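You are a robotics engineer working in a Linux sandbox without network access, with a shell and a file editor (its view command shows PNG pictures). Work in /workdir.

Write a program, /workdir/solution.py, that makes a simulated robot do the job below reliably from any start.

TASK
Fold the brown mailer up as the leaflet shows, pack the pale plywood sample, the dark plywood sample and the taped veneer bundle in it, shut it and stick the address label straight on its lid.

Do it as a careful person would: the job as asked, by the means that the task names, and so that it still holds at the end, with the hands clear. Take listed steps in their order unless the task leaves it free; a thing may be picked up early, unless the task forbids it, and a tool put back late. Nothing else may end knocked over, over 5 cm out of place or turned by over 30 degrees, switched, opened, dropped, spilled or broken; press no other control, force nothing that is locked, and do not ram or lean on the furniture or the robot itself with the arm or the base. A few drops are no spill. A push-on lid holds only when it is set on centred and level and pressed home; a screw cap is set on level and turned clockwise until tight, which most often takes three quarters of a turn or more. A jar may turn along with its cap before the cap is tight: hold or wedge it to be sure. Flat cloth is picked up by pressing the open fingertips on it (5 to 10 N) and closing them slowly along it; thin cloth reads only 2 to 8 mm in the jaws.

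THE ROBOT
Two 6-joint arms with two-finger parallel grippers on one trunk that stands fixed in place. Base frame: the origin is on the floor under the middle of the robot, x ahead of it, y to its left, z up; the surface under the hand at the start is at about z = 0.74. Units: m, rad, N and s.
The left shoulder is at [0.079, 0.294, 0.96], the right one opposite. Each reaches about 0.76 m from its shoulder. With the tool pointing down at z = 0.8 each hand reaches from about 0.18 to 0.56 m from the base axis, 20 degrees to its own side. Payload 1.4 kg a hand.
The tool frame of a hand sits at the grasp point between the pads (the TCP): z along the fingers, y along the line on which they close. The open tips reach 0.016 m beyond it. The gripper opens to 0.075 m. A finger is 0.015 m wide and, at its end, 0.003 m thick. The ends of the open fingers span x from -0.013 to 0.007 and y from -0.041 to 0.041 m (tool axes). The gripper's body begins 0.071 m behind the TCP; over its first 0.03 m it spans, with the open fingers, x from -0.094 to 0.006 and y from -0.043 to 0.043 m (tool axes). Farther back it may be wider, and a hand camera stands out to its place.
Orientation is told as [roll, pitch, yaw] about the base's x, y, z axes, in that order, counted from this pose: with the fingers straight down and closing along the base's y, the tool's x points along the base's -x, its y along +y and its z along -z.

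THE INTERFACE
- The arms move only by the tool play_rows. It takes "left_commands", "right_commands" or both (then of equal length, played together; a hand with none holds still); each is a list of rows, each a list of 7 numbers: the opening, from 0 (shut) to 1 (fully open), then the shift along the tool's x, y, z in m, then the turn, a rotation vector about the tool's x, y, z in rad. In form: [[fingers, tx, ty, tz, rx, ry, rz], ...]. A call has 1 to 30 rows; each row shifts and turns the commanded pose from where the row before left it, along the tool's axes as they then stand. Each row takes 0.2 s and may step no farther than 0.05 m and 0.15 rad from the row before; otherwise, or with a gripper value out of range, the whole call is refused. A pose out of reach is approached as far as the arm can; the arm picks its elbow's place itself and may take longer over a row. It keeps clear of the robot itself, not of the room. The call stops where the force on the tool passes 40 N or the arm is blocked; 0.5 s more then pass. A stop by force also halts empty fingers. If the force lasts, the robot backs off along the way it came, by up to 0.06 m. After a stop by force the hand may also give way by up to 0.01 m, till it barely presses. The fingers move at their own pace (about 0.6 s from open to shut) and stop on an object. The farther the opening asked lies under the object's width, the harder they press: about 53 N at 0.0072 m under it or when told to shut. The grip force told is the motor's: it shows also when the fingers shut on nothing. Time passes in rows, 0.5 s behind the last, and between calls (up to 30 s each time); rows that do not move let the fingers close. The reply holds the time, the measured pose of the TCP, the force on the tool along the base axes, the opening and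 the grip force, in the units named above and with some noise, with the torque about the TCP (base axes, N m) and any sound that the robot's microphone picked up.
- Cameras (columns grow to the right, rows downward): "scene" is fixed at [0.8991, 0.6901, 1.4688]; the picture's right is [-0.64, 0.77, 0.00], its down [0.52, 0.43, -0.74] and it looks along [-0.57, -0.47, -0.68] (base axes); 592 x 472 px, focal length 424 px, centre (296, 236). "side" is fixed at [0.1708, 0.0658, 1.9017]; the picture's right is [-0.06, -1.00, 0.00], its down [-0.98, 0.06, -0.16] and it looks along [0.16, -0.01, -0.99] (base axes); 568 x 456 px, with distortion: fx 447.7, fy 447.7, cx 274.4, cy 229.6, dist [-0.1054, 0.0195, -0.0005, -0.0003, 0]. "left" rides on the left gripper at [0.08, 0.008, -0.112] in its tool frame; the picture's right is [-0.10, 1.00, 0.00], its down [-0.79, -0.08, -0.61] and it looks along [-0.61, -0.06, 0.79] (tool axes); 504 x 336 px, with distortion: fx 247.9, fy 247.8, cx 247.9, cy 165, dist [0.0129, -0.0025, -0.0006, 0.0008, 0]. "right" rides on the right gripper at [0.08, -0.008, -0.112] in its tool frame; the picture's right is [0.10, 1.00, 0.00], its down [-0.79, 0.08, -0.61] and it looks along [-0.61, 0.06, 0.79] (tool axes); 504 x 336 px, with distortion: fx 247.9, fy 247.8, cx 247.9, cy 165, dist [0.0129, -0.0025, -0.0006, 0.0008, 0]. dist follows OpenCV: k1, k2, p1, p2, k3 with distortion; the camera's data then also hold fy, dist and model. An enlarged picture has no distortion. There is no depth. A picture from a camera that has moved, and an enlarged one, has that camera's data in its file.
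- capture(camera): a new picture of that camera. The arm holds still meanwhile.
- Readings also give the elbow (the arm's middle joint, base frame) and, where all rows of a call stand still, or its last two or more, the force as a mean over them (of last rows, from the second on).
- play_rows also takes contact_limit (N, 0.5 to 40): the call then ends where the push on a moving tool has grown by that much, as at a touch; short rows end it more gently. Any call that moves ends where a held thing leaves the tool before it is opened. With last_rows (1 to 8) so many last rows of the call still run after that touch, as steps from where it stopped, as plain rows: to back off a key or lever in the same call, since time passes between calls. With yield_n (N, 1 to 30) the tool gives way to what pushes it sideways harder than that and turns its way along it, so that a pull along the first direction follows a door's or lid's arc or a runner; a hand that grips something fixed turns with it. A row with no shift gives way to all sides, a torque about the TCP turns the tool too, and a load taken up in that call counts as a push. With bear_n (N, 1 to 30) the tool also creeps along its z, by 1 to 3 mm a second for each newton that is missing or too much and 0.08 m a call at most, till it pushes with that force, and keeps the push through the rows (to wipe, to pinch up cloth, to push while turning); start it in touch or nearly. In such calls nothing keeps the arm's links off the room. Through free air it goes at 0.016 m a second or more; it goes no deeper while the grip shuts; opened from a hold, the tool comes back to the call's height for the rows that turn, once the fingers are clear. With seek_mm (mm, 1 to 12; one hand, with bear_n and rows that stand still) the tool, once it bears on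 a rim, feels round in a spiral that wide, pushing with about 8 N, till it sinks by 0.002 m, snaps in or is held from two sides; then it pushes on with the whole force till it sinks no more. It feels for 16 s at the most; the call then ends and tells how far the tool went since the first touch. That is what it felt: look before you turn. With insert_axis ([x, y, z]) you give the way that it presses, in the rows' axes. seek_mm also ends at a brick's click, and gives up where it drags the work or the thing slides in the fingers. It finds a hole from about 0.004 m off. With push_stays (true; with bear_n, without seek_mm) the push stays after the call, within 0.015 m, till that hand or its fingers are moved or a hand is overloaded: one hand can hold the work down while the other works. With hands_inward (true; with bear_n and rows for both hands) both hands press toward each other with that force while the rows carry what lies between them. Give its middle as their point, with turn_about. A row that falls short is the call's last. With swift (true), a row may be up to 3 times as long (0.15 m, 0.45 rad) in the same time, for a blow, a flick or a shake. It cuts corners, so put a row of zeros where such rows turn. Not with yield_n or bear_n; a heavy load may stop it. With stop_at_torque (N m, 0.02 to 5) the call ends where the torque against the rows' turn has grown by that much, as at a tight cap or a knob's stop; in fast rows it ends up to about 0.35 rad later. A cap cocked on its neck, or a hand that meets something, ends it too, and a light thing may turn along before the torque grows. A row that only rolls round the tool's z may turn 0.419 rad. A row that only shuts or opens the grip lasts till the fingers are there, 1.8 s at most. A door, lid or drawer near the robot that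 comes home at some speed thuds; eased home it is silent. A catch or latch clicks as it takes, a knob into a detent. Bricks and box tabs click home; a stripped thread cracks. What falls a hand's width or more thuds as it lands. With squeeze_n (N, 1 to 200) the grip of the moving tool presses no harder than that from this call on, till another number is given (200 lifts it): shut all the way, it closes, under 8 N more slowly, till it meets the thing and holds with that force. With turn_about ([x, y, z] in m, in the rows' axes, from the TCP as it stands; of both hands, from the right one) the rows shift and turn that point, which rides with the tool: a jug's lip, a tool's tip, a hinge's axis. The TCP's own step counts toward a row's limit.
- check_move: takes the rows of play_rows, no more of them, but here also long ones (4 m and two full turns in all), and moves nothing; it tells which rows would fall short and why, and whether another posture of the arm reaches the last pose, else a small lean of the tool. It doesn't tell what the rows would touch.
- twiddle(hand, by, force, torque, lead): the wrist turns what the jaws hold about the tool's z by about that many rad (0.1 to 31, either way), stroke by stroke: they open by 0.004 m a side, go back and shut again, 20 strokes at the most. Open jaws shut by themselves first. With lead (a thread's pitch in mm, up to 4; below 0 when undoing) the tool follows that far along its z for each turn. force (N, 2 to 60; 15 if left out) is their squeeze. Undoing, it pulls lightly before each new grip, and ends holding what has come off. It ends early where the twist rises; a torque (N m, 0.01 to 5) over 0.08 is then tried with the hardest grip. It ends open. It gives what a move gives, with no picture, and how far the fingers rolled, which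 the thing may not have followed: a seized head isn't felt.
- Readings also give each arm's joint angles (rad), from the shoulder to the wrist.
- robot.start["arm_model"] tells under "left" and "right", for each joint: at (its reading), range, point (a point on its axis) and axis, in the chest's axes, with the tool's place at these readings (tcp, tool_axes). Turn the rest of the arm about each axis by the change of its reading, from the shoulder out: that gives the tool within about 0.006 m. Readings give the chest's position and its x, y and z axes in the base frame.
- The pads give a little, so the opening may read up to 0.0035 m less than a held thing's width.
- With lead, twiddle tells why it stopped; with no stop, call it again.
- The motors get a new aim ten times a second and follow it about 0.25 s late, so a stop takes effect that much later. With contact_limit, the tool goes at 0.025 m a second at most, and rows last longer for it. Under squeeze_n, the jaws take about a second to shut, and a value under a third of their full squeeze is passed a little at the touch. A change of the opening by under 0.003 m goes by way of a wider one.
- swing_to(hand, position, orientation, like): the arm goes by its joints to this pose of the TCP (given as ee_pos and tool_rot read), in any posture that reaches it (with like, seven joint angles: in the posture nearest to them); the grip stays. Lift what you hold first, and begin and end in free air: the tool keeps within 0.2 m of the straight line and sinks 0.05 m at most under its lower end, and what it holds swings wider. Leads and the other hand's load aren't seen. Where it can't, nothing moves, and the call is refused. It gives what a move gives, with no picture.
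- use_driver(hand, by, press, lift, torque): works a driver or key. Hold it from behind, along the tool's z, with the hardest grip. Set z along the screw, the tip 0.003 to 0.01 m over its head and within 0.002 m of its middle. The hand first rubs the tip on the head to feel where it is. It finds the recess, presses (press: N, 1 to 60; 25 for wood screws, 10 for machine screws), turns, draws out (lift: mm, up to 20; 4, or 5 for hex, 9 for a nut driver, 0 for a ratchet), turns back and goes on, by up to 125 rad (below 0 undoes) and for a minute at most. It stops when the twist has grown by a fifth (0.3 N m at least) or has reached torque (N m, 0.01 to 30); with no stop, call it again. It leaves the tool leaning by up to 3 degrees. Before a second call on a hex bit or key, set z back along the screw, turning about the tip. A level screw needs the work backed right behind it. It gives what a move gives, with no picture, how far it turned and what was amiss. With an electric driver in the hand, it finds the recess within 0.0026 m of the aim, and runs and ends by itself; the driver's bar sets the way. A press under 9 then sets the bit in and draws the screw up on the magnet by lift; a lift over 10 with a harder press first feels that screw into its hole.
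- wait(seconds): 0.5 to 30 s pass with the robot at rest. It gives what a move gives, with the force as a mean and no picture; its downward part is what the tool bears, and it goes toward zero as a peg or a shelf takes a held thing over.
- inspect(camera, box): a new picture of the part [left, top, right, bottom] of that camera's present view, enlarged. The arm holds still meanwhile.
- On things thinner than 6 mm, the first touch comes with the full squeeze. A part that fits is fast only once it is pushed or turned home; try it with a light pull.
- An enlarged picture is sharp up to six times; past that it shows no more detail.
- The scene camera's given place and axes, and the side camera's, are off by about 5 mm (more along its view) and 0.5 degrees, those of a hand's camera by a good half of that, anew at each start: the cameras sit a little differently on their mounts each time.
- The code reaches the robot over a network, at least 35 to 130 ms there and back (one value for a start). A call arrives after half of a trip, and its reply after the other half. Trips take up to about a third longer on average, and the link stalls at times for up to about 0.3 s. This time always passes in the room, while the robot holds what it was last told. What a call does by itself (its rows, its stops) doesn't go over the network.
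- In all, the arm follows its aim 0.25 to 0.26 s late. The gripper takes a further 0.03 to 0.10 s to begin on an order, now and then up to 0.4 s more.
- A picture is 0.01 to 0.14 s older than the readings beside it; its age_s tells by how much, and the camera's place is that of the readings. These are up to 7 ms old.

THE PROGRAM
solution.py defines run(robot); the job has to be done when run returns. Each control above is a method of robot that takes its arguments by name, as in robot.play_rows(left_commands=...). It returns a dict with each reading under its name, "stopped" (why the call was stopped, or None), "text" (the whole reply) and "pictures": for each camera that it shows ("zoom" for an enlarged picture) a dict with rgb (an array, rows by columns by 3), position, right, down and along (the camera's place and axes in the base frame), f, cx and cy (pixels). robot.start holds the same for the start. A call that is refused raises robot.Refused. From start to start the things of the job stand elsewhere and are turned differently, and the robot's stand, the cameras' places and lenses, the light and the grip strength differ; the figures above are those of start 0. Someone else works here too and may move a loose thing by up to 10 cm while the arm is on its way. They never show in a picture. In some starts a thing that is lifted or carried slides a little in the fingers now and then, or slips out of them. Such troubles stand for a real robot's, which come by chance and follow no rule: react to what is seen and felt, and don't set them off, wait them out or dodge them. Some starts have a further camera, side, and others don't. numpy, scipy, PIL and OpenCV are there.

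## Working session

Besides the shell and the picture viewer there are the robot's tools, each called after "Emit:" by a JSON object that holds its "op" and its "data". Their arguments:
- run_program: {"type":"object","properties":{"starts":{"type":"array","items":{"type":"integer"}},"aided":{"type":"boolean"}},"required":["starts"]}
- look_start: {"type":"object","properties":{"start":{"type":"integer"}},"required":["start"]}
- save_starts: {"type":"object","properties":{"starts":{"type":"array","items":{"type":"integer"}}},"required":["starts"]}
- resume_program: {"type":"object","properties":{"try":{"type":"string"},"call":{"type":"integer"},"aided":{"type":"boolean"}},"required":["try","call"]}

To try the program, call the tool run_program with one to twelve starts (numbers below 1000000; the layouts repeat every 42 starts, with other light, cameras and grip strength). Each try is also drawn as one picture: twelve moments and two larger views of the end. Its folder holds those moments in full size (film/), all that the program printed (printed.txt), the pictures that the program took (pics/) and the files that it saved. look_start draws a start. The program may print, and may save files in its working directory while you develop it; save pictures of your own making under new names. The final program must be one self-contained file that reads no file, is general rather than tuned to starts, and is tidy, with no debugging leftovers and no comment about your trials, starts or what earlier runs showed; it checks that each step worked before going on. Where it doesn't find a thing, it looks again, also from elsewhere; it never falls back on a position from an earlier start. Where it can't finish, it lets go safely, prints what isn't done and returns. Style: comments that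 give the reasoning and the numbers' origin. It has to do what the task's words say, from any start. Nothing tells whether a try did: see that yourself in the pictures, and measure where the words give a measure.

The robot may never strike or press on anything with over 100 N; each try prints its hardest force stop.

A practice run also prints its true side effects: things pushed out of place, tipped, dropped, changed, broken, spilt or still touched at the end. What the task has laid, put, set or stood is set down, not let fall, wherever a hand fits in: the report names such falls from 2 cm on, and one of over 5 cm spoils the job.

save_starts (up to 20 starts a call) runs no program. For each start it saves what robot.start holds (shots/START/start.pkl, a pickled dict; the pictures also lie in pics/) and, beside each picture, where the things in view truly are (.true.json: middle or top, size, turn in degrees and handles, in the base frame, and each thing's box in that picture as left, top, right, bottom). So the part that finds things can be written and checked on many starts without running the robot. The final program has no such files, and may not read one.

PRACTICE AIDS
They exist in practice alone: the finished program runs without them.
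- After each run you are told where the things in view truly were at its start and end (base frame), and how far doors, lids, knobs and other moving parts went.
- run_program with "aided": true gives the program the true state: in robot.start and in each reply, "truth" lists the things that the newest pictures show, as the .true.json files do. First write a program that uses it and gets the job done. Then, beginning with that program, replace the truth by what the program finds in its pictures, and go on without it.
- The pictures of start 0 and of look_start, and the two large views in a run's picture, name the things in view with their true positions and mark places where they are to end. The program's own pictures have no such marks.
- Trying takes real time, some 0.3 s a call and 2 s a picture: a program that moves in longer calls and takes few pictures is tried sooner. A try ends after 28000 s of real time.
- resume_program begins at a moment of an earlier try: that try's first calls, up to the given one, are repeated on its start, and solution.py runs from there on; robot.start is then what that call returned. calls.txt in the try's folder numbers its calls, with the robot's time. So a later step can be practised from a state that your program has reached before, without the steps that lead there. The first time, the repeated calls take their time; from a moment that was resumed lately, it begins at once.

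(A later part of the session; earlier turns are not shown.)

```bash
cd /workdir; ls; ls src tools; wc -l src/*.py
```

```text
pics
runs
shots
solution.py
src
start0
tools
view
src:
dev.py
end.py
end_v1.py
end_v2.py
end_v3.py
end_v4.py
end_v5.py
fit.py
geo.py
kin.py
lib.py
lib_v1.py
lib_v3.py
ops.py
ops_v1.py
ops_v10.py
ops_v2.py
ops_v3.py
ops_v4.py
ops_v5.py
ops_v6.py
ops_v7.py
ops_v8.py
ops_v9.py
plan.py
plan_v1.py
plan_v2.py
see.py
vis.py
x0.py
x1.py
x10.py
x11.py
x12.py
x13.py
x14.py
x15.py
x16.py
x17.py
x18.py
x19.py
x2.py
x3.py
x4.py
x5.py
x6.py
x7.py
x8.py
x9.py
xc.py
xt.py

tools:
brief.sh
cal.py
cal2.py
cal3.py
cals.pkl
design.py
dry.py
fb.py
fing.py
keep.py
last.sh
lay.py
layouts.pkl
looks.py
maps.py
mk.py
mock.py
o.py
off.py
parts.py
pl.py
plan.py
pnp.pkl
poses.npy
r.py
rec.py
refit.py
s58.py
ser.py
sub.py
summ.py
sweep.sh
t1.py
tab.py
truths.pkl
vz.py
   115 src/dev.py
   158 src/end.py
    91 src/end_v1.py
    97 src/end_v2.py
   115 src/end_v3.py
   119 src/end_v4.py
   134 src/end_v5.py
   124 src/fit.py
    31 src/geo.py
    26 src/kin.py
   205 src/lib.py
   126 src/lib_v1.py
   170 src/lib_v3.py
   383 src/ops.py
    30 src/ops_v1.py
   376 src/ops_v10.py
   100 src/ops_v2.py
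   108 src/ops_v3.py
   237 src/ops_v4.py
   253 src/ops_v5.py
   273 src/ops_v6.py
   299 src/ops_v7.py
   356 src/ops_v8.py
   366 src/ops_v9.py
   181 src/plan.py
   151 src/plan_v1.py
   175 src/plan_v2.py
    87 src/see.py
   123 src/vis.py
    47 src/x0.py
    41 src/x1.py
    54 src/x10.py
    51 src/x11.py
    23 src/x12.py
    60 src/x13.py
   106 src/x14.py
   113 src/x15.py
   115 src/x16.py
   136 src/x17.py
   138 src/x18.py
   137 src/x19.py
    19 src/x2.py
    21 src/x3.py
    22 src/x4.py
    21 src/x5.py
    18 src/x6.py
    47 src/x7.py
    50 src/x8.py
    52 src/x9.py
    15 src/xc.py
    12 src/xt.py
  6307 total
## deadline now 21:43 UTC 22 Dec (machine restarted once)
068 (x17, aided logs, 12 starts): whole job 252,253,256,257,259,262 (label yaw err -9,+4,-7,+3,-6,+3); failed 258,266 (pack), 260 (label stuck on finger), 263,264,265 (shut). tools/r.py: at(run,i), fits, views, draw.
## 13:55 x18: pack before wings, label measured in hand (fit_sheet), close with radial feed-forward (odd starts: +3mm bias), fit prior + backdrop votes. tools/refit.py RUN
```

```bash
cd /workdir; cat src/lib.py src/geo.py
```

```text
import numpy as np, cv2, time, copy, pickle, os, re
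from scipy.spatial.transform import Rotation as Rot
from functools import lru_cache
from scipy.sparse import coo_matrix
from scipy.sparse.csgraph import dijkstra
np.set_printoptions(precision=1,suppress=True,linewidth=200)
A=np.array; rad=np.radians; deg=np.degrees; norm=np.linalg.norm
START=int((os.path.basename(os.getcwd())+'start0').split('start')[1]); VAR=START//42
LOG=open('log.txt','w'); REC=open('rec.pkl','wb')
def log(*a): print(*a,file=LOG,flush=True)
def unit(v): v=A(v,float); return v/norm(v)
def expm(v): return cv2.Rodrigues(A(v,float))[0]
def logm(R): return Rot.from_matrix(R).as_rotvec()
def rot(ax,d): return expm(unit(ax)*rad(d))
def frame(z,x):
    z=unit(z); x=unit(A(x,float)-z*(z@A(x,float))); return np.stack([x,np.cross(z,x),z],1)
def dirv(tilt,az): return A([np.sin(rad(tilt))*np.cos(rad(az)),np.sin(rad(tilt))*np.sin(rad(az)),-np.cos(rad(tilt))])
def aim(tilt,az,roll=0):
    """tool pointing toward az, tilt from straight down; roll 0 has the camera underneath/behind, +90 on the left of the pointing way"""
    return frame(dirv(tilt,az),dirv(tilt-90,az))@rot(Z,roll)
X,Y,Z=np.eye(3)
TIP=A([2.,0,15]); KJ=A([80,80,80,10,10,10.]); DEAD=rad([.24,.68,.42,.3,.4,.4]); TABLE=740.; GIVE=A([.001,.001,.0008,.006,.006,.006])
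LIM=A([[-2.583,3.019],[-1.536,2.059],[.035,3.054],[-1.536,1.536],[.035,3.107],[-2.059,2.059]])
LEFT,RIGHT=-1,1; NAME={LEFT:'left',RIGHT:'right'}
L1,L2,L3,KINK,WRIST=264.,252.3,73.5,.2405,A([44.,0,167.])
class Short(Exception): pass
class Blocked(Short): pass
class Stopped(Blocked): pass
def fk(h,q):
    """place and axes of the tool, and a point on each joint's axis and that axis, for joint angles q[...,6]"""
    q1,q2,q3,q4,q5,q6=np.moveaxis(q[...,None],-2,0); sin,cos=np.sin,np.cos
    er=X*cos(h*q1)+Y*sin(h*q1); et=Y*cos(h*q1)-X*sin(h*q1); d=lambda a:er*sin(a)+Z*cos(a); ph=q2+q3+q4
    p0=A([60,-300*h,960.])+0*er; p1=p0+20*er; p2=p1+L1*d(q2); p3=p2+L2*d(q2+q3-KINK); w=p3+L3*d(ph)
    x=d(ph+np.pi/2); y=et*sin(q5)-h*d(ph)*cos(q5); z=h*et*cos(q5)+d(ph)*sin(q5)
    R=np.stack([x*cos(q6)+h*y*sin(q6),y*cos(q6)-h*x*sin(q6),z],-1)
    return w+R@WRIST,R,np.stack([p0,p1,p2,p3,w,w],-2),np.stack([h*Z+0*er,et,et,et,h*x,h*z],-2)
def ik(h,p,R):
    """joint angles for poses p[...,3], R[...,3,3] and the least distance to a joint's end (below 0: out of reach)"""
    w=p-R@WRIST-[60,-300*h,960]; az=np.arctan2(w[...,1],w[...,0]); er=np.stack([np.cos(az),np.sin(az),0*az],-1); et=np.cross(Z,er)
    dot=lambda a,b:(a*b).sum(-1); x,z=R[...,0],R[...,2]
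    be=np.arcsin(np.clip(dot(z,et),-1,1)); ph=np.arctan2(dot(z,er),z[...,2])%(2*np.pi)
    n=-er*np.cos(ph)[...,None]+Z*np.sin(ph)[...,None]; ro=np.arctan2(dot(x,np.cross(n,z)),-dot(x,n))
    r=dot(w,er)-20-L3*np.sin(ph); u=w[...,2]-L3*np.cos(ph); c=(r*r+u*u-L1*L1-L2*L2)/(2*L1*L2); e=np.arccos(np.clip(c,-1,1))
    q2=np.arctan2(r,u)-np.arctan2(L2*np.sin(e),L1+L2*np.cos(e)); q=np.stack([h*az,q2,e+KINK,ph-q2-e-KINK,np.pi/2-h*be,h*ro],-1)
    return q,np.minimum(np.minimum(q-LIM[:,0],LIM[:,1]-q).min(-1),2*(.97-c))
class G:
    """goal of a hand: tool point pt at p with axes R (box frame), opening g in mm, pressing with F"""
    def __init__(s,p,R,g=0,F=(0,0,0),pt=TIP): s.p=A(p,float); s.R=R; s.g=g; s.F=A(F,float); s.pt=A(pt,float)
    def but(s,**k):
        d=dict(p=s.p,R=s.R,g=s.g,F=s.F,pt=s.pt); d.update(k); return G(**d)
    def by(s,*d,**k): return s.but(p=s.p+A(d),**k)
    def side(s,h):
        if h==RIGHT: return s
        m=A([-1,1,1]); t=A([1,-1,1]); return G(s.p*m,m[:,None]*s.R*t,s.g,s.F*m,s.pt*t)
def mount(h): return frame([-.609,h*.0597,.791],[h*.0975,.9952,0]),A([80,-8.*h,-111.6])
def weight(O,W,hand):
    """torque of the arm's own weight about each joint, N m"""
    c=A([O[0],(O[1]+O[2])/2,(O[2]+O[3])/2,O[4],O[4],hand]); m=A([0,1.2,1,.5,0,.9])*.00981
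    M=np.cumsum(m[::-1])[::-1]; lever=np.cumsum((c*m[:,None])[::-1],0)[::-1]-O*M[:,None]
    return lever[:,0]*W[:,1]-lever[:,1]*W[:,0]
# spread of the hidden errors: joint zeros, joint give per N m, joint play, link lengths, base tilt, base shift, camera turn, camera shift
SPREAD=np.r_[rad([2,1.5,1.5,2.5,1.5,4]),0,.001,.001,.005,.005,0,rad([.06]*6),[2]*5,rad([.5,.5]),12,12,4,rad([.25]*3),3,3,3]
USUAL=np.r_[[0]*6,0,.0009,.0005,.005,.005,0,rad([-.13,-.04,-.01,0,-.07,-.04]),[0]*16]
def true_pose(h,q,play,cal):
    p,R,O,W=fk(h,q); p,R,O,W=fk(h,q+cal[:6]+cal[6:12]*weight(O,W,p+R@[-44,0,-90.])+cal[12:18]*play/DEAD)
    d=O[1:5]-O[:4]; p=p+cal[18:22]@(d/norm(d,axis=1)[:,None])+cal[22]*W[1]; Q=expm([cal[23],cal[24],0])
    return O[0]+Q@(p-O[0])+cal[25:28],Q@R
def true_camera(h,q,play,cal):
    p,R=true_pose(h,q,play,cal); Rm,pm=mount(h); return R@expm(cal[28:31])@Rm,p+R@(pm+cal[31:34])
class Arm:
    def __init__(s,h,start): s.h=h; s.cal=USUAL.copy(); s.doubt=np.eye(len(USUAL)); s.read(start); s.g=s.opening; s.rest(); s.astray=False
    def pose(s,q): return true_pose(s.h,q,s.play,s.cal)
    def solve(s,p,R,q):
        """joint readings that truly put the tool at p, R; q is a posture near by"""
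        for _ in range(2):
            pt,Rt=s.pose(q); pn,Rn,_,_=fk(s.h,q); q,m=ik(s.h,p+pn-pt,R@Rt.T@Rn)
        return q,m
    def read(s,l):
        n=NAME[s.h]; s.qm=np.delete(A(l[n+'_joint angles']),2); s.opening=l[n+'_opening']*1000; s.force=A(l[n+'_force']); s.grip=l[n+'_grasp_force']
    def rest(s): s.q=s.qm.copy(); s.qc=s.qm.copy(); s.F=np.zeros(3); s.play=np.zeros(6); s.bend=np.zeros(6); s.trim=np.zeros(6); s.pt=TIP
    def state(s): return {k:getattr(s,k) for k in('q','qc','F','play','bend','trim','pt','g','cal')}
class Rig:
    def __init__(s,robot):
        s.r=robot; s.last=robot.start; s.arm={h:Arm(h,robot.start) for h in NAME}; s.th={}; s.ang={k:0 for k in UNKNOWNS[3:]}; s.held={}; s.nz=0; s.clicks=0
        s.cams=dict(robot.start['pictures']); s.blocks={}; s.things={}; s.packed={}; s.latched=set(); s.shun={}; s.fixed={c:np.zeros(6) for c in('scene','side') if c in s.cams}
        s.real=dict(s.ang); s.known=dict(s.ang); s.label=None; s.laid=False; s.askew=None
        s.truth()
    def truth(s):
        for t in s.last.get('truth',[]):
            s.th[t['name']]=t
            if t['name']=='brown mailer': s.real['tilt']=float(t['tilt']*(t['tilt']>2))
            if 'now' in t: s.real[''.join(w[0] for w in t['name'].split()[2:])]=t['now']
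    def box(s):
        m=s.th['brown mailer']; s.set(m['centre'][0]*1000,m['centre'][1]*1000,(m['yaw']+270)%360-270)
    def set(s,x,y,yaw): s.c=A([x,y,TABLE]); s.yaw=yaw; s.M=rot(Z,yaw)
    def into(s,g,pose):
        """a goal given in the frame of a thing at this pose, in the mailer's frame"""
        M=s.M.T@rot(Z,pose[2]); return g.but(p=s.M.T@([*pose[:2],TABLE]-s.c)+M@g.p,R=M@g.R,F=M@g.F)
    def world(s,x,y,yaw): return (*(s.c+s.M@[x,y,0])[:2],s.yaw+yaw)
    def at(s,h,pt=TIP):
        p,R=s.arm[h].pose(s.arm[h].qm-s.arm[h].bend); return s.M.T@(p+R@pt-s.c)
    def axes(s,h): return s.M.T@s.arm[h].pose(s.arm[h].qm-s.arm[h].bend)[1]
    def goal(s,h,pt=TIP):
        a=s.arm[h]; p,R=a.pose(a.q); return G(s.M.T@(p+R@pt-s.c),s.M.T@R,a.g,s.M.T@a.F,pt)
    def need(s,h):
        """the further force that would bring the tool point to its goal"""
        a=s.arm[h]; p,R,O,W=fk(h,a.q); J=np.cross(W,p+R@a.pt-O); C=J.T@(J/KJ[:,None])/1000+1.5*np.eye(3)
        return s.M.T@np.linalg.solve(C,s.M@(s.goal(h,a.pt).p-s.at(h,a.pt)))
    def go(s,T,v=40,tag='',hold=0,w=0.12,rows=1,tries=1,**k):
        T={h:(g if isinstance(g,list) else [g]) for h,g in T.items()}
        seq={h:[] for h in T}; cur={h:s.arm[h].state() for h in T}
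        for i in range(max(map(len,T.values()))):
            n=rows; leg={}
            for h,gs in T.items():
                g=gs[min(i,len(gs)-1)]; c=cur[h]; p,R=s.arm[h].pose(c['q']); p=p+R@g.pt
                dp=s.c+s.M@g.p-p; dr=logm(R.T@s.M@g.R); dF=s.M@g.F-c['F']; leg[h]=(g,p,R,dp,dr,dF,c['F'],c['g'],c['pt'])
                n=max(n,int(np.ceil(max(norm(dp)/v,norm(dr)/w,norm(dF)/5)-1e-3)))
            for h,(g,p,R,dp,dr,dF,F0,g0,pt0) in leg.items():
                for j in range(1,n+1):
                    u=j/n; c=cur[h]; Q=R@expm(dr*u); P=p+dp*u; q,m=s.arm[h].solve(P-Q@g.pt,Q,c['q'])
                    if m<-.03: raise Short(f'{tag} {h} ik {deg(m):.0f} leg {i} {deg(q).round()}')
                    pn,Rn,O,W=fk(h,q); F=F0+dF*u; play=np.clip(c['play']+2*(q-c['q']),-DEAD,DEAD)
                    J=np.cross(W,pn+Rn@(pt0+(g.pt-pt0)*u)-O); tau=J@F/1000; tau*=min(1,92/(norm(tau*(1/KJ+GIVE)@J)+1e-6))
                    qc=np.clip(q+play+c['trim']+tau*(1/KJ+GIVE),LIM[:,0]+.01,LIM[:,1]-.01)
                    cur[h]=dict(q=q,bend=tau*GIVE,trim=c['trim'],qc=qc,F=F,play=play,pt=g.pt,g=g0+(g.g-g0)*u); seq[h].append(cur[h])
        for h in seq: seq[h]+=[seq[h][-1]]*hold
        others={h:s.goal(h,a.pt) for h,a in s.arm.items() if h not in T and a.F.any()}
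        try: s.play(seq,tag,**k)
        except Stopped:
            tries+=.75*(tries>0 and 'left the tool' in s.last['text'])
            if tries<1: raise
            if others: s.go(others,tries=.9)
            left={h:g[int(np.argmin([norm(e.p-s.at(h,e.pt)) for e in g])):] for h,g in T.items()}; s.go(left,v=v*.7,tag=tag,hold=hold,w=w,tries=tries-1,**k)
    def exact(s,h,g,within=1.2,**k):
        """goes to a goal in free air and takes out what the joints' friction leaves"""
        s.go({h:g},**k); a=s.arm[h]
        for _ in range(4):
            if max(norm(s.at(h,pt)-s.goal(h,pt).p) for pt in(TIP+Y*a.g/2,TIP-Y*a.g/2))<within: break
            e=np.clip(a.q-a.qm,-.02,.02); s.play({h:[dict(a.state(),trim=a.trim+e,qc=a.qc+e)]},'')
    def grip(s,h,g,hold=1,**k):
        a=s.arm[h]; s.go({h:s.goal(h,a.pt).but(g=g)},hold=hold,**k)
    def joints(s,Q,g=None,tag=''):
        seq={}
        for h,way in Q.items():
            a=s.arm[h]; q0,play=a.q,a.play; seq[h]=[]
            for q in np.atleast_2d(way):
                play=np.clip(play+2*(q-q0),-DEAD,DEAD); n=int(np.ceil(np.abs(q-q0).max()/.1))
                seq[h]+=[dict(q=v,qc=v+play,F=np.zeros(3),play=play,bend=np.zeros(6),trim=np.zeros(6),pt=TIP,g=a.g if g is None else g) for v in np.linspace(q0,q,n+1)[1:]]; q0=q
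        n=max(map(len,seq.values()))
        if n: s.play({h:v+v[-1:]*(n-len(v)) for h,v in seq.items() if v},tag)
    def anchor(s,h):
        """rows are relative; after one that fell short, a swing to the present pose makes the commanded pose known again"""
        a=s.arm[h]; p,R,_,_=fk(h,a.qc); before=a.qm-a.qc
        try: s.last={**s.last,**s.r.swing_to(hand=NAME[h],position=list(p/1000),orientation=list(Rot.from_matrix(R@np.diag([-1,1,-1])).as_euler('xyz')),like=list(np.insert(a.qc,2,0)))}
        except s.r.Refused as e: a.read(s.last); a.rest(); a.astray=True; return log('anchor refused',e)
        a.read(s.last); a.astray=False; log('anchor',s.last['t'],deg(before),deg(a.qm-a.qc),s.last['stopped'] or '')
    def balls(s,h): a=s.arm[h]; return balls(h,a.q+a.cal[:6],a.g)+a.cal[25:28].astype(np.float32)
    def play(s,seq,tag,**k):
        T=seq; h=list(T)[0]
        steps=[]; first=prev={h:s.arm[h].state() for h in T}
        for i in range(len(seq[h])):
            ends={h:(fk(h,prev[h]['qc']),fk(h,seq[h][i]['qc'])) for h in T}
            n=int(np.ceil(max(max(norm(b[0]-a[0])/48,norm(logm(a[1].T@b[1]))/.145,1e-3) for a,b in ends.values())))
            for j in range(1,n+1): steps.append({h:dict(seq[h][i],qc=prev[h]['qc']+(seq[h][i]['qc']-prev[h]['qc'])*j/n) for h in T})
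            prev={h:seq[h][i] for h in T}
        for i in range(0,len(steps),30):
            kw={NAME[h]+'_commands':[] for h in T}
            for st in steps[i:i+30]:
                for h,c in st.items():
                    a=s.arm[h]; p,R,_,_=fk(h,a.qc); p1,R1,_,_=fk(h,c['qc']); a.__dict__.update(c)
                    kw[NAME[h]+'_commands'].append([float(np.clip(c['g']/75,0,1)),*(R.T@(p1-p)/1000),*logm(R.T@R1)])
            s.last=s.r.play_rows(**kw,**k); s.truth()
            for a in s.arm.values(): a.read(s.last)
            extra=[l for l in s.last['text'].split('\n') if len(l)>100 or not l.startswith(('t:','left_','right_','chest','left joints','right joints','stops so far'))]
            if extra: log('   !!',' | '.join(extra)[:400])
            reset=any('commanded pose is now' in l for l in extra)
            text=s.last['text']; s.clicks+='click' in text
            if reset:
                for h in s.arm: s.arm[h].rest(); s.anchor(h)
                s.last['text']=text
            pickle.dump((tag,{**{h:a.state() for h,a in s.arm.items()},'th':s.th,'ang':s.real,'box':(*s.c[:2],s.yaw)},{a:b for a,b in s.last.items() if a!='pictures'}),REC); REC.flush()
            if reset: s.show(tag,T); log('   q',deg(s.arm[h].qm).round()); raise Stopped('stopped')
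            short=re.findall(r'(left|right) hand out of reach.*?row (\d+).*?short by ([\d.]+) m',s.last['text'])
            if short:
                k=i+min(int(row) for _,row,_ in short)-1
                for h in T:
                    a=s.arm[h]; a.__dict__.update(steps[k]); before=steps[k-1][h] if k else first[h]; lack=max([float(m)*1000 for n,_,m in short if n==NAME[h]],default=0)
                    a.qc=a.qc+(before['qc']-a.qc)*min(1,lack/(norm(fk(h,a.qc)[0]-fk(h,before['qc'])[0])+1e-6)); a.astray=a.astray or lack>0
                s.show(tag,T)
                if all(norm(s.arm[h].F)>3 for h in T): return
                for h in T:
                    if s.arm[h].astray: s.arm[h].rest(); s.anchor(h)
                raise Blocked('short')
        if tag: s.show(tag,T)
    def show(s,tag='',T=(LEFT,RIGHT)):
        o=f"{tag} {s.last['t']}"; f=lambda v:' '.join(f'{x:.0f}' for x in v)
        for h in T:
            a=s.arm[h]; t=s.at(h,a.pt)
            o+=f" {NAME[h][0].upper()}[{f(t)}] d[{f(t-s.goal(h,a.pt).p)}] F[{f(s.M.T@a.force)}]"+(f" o{a.opening:.0f}" if a.opening>.5 else '')
        if 'brown mailer' in s.th:
            m=s.th['brown mailer']; t=f" box[{f(s.M.T@(A(m['centre'])*1000-s.c))}]{m['yaw']-s.yaw:.0f}/{m['tilt']}".replace('-0','0')
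            if t!=getattr(s,'bt',''): o+=t
            s.bt=t
        old=getattr(s,'shown',{}); log(o.replace('-0','0'),' '.join(f'{k}={v:.0f}' for k,v in sorted(s.real.items()) if abs(v-old.get(k,0))>1.9))
        s.shown={k:(v if abs(v-old.get(k,0))>1.9 else old.get(k,0)) for k,v in s.real.items()}
# ---- blank model (mm, box frame; origin on the table under the middle of the base) ----
def _mirror(half): return half+[(-x,y) for x,y in half[::-1]]
def _arc(cx,cy,r,a,b,n=4): return [(cx+r*np.cos(t),cy+r*np.sin(t)) for t in rad(np.linspace(a,b,n))]
PANELS={
 'base':(None,None,None,_mirror([(103.3,-61.5),(103.3,61.5)])),
 'fw':('base',(0,-61.5),(0,-1),_mirror([(0,-114.6),(7.8,-117.8),(11,-125.6),(101.2,-125.6),(101.2,-61.5)])[:-1]),
 'bw':('base',(0,61.5),(0,1),_mirror([(101.2,61.5),(101.2,124.3)])),
 'l':('bw',(0,124.3),(0,1),_mirror([(93.4,124.3),(93.4,244.2)])),
 'tf':('l',(0,244.2),(0,1),_mirror([(88.2,244.2)]+_arc(65.2,280.2,23,0,90))),
}
for _n,_s in (('r',1),('l',-1)):
    _m=lambda P,t=1:[(_s*x,t*y) for x,y in P]
    _ear=[(100,66),(154.6,66),(158.6,70),(158.6,107.6),(133.4,121.2),(100,123.6)]
    PANELS[_n+'fe']=('fw',(_s*100,0),(_s,0),_m(_ear,-1))
    PANELS[_n+'be']=('bw',(_s*100,0),(_s,0),_m(_ear))
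    PANELS[_n+'ow']=('base',(_s*103.3,0),(_s,0),_m([(103.3,-63.2),(166.3,-63.2),(166.3,63.2),(103.3,63.2)]))
    PANELS[_n+'wt']=(_n+'ow',(_s*166.3,0),(_s,0),_m([(166.3,-59),(173.1,-59),(173.1,59),(166.3,59)]))
    PANELS[_n+'iw']=(_n+'wt',(_s*173.1,0),(_s,0),_m([(173.1,-58.8),(235.8,-56.2),(235.8,56.2),(173.1,58.8)]))
    PANELS[_n+'lw']=('l',(_s*92,0),(_s,0),_m([(92,238.8),(147,220),(147,178.8),(132.6,155.6),(120.6,140.8),(110.6,133.6),(100.6,129.6),(92,128.4)]))
def fold(ang):
    """rotation and shift that take each flat panel's points to where they are at these crease angles"""
    return _fold(tuple(ang.items()))
@lru_cache(4096)
def _fold(angles):
    T={}; ang=dict(angles)
    for n,(par,at,out,_) in PANELS.items():
        if par is None: R=rot(-X,ang.get('tilt',0)); h=A([0,61.5,1.5]); T[n]=R,h-R@h; continue
        h=A([at[0],at[1],1.5]); R=rot([out[1],-out[0],0],ang.get(n,0)); Rp,tp=T[par]
        T[n]=(Rp@R,Rp@(h-R@h)+tp)
    return T
def on(ang,n,x,y,z=1.5): R,t=fold(ang)[n]; return R@A([x,y,z])+t
```

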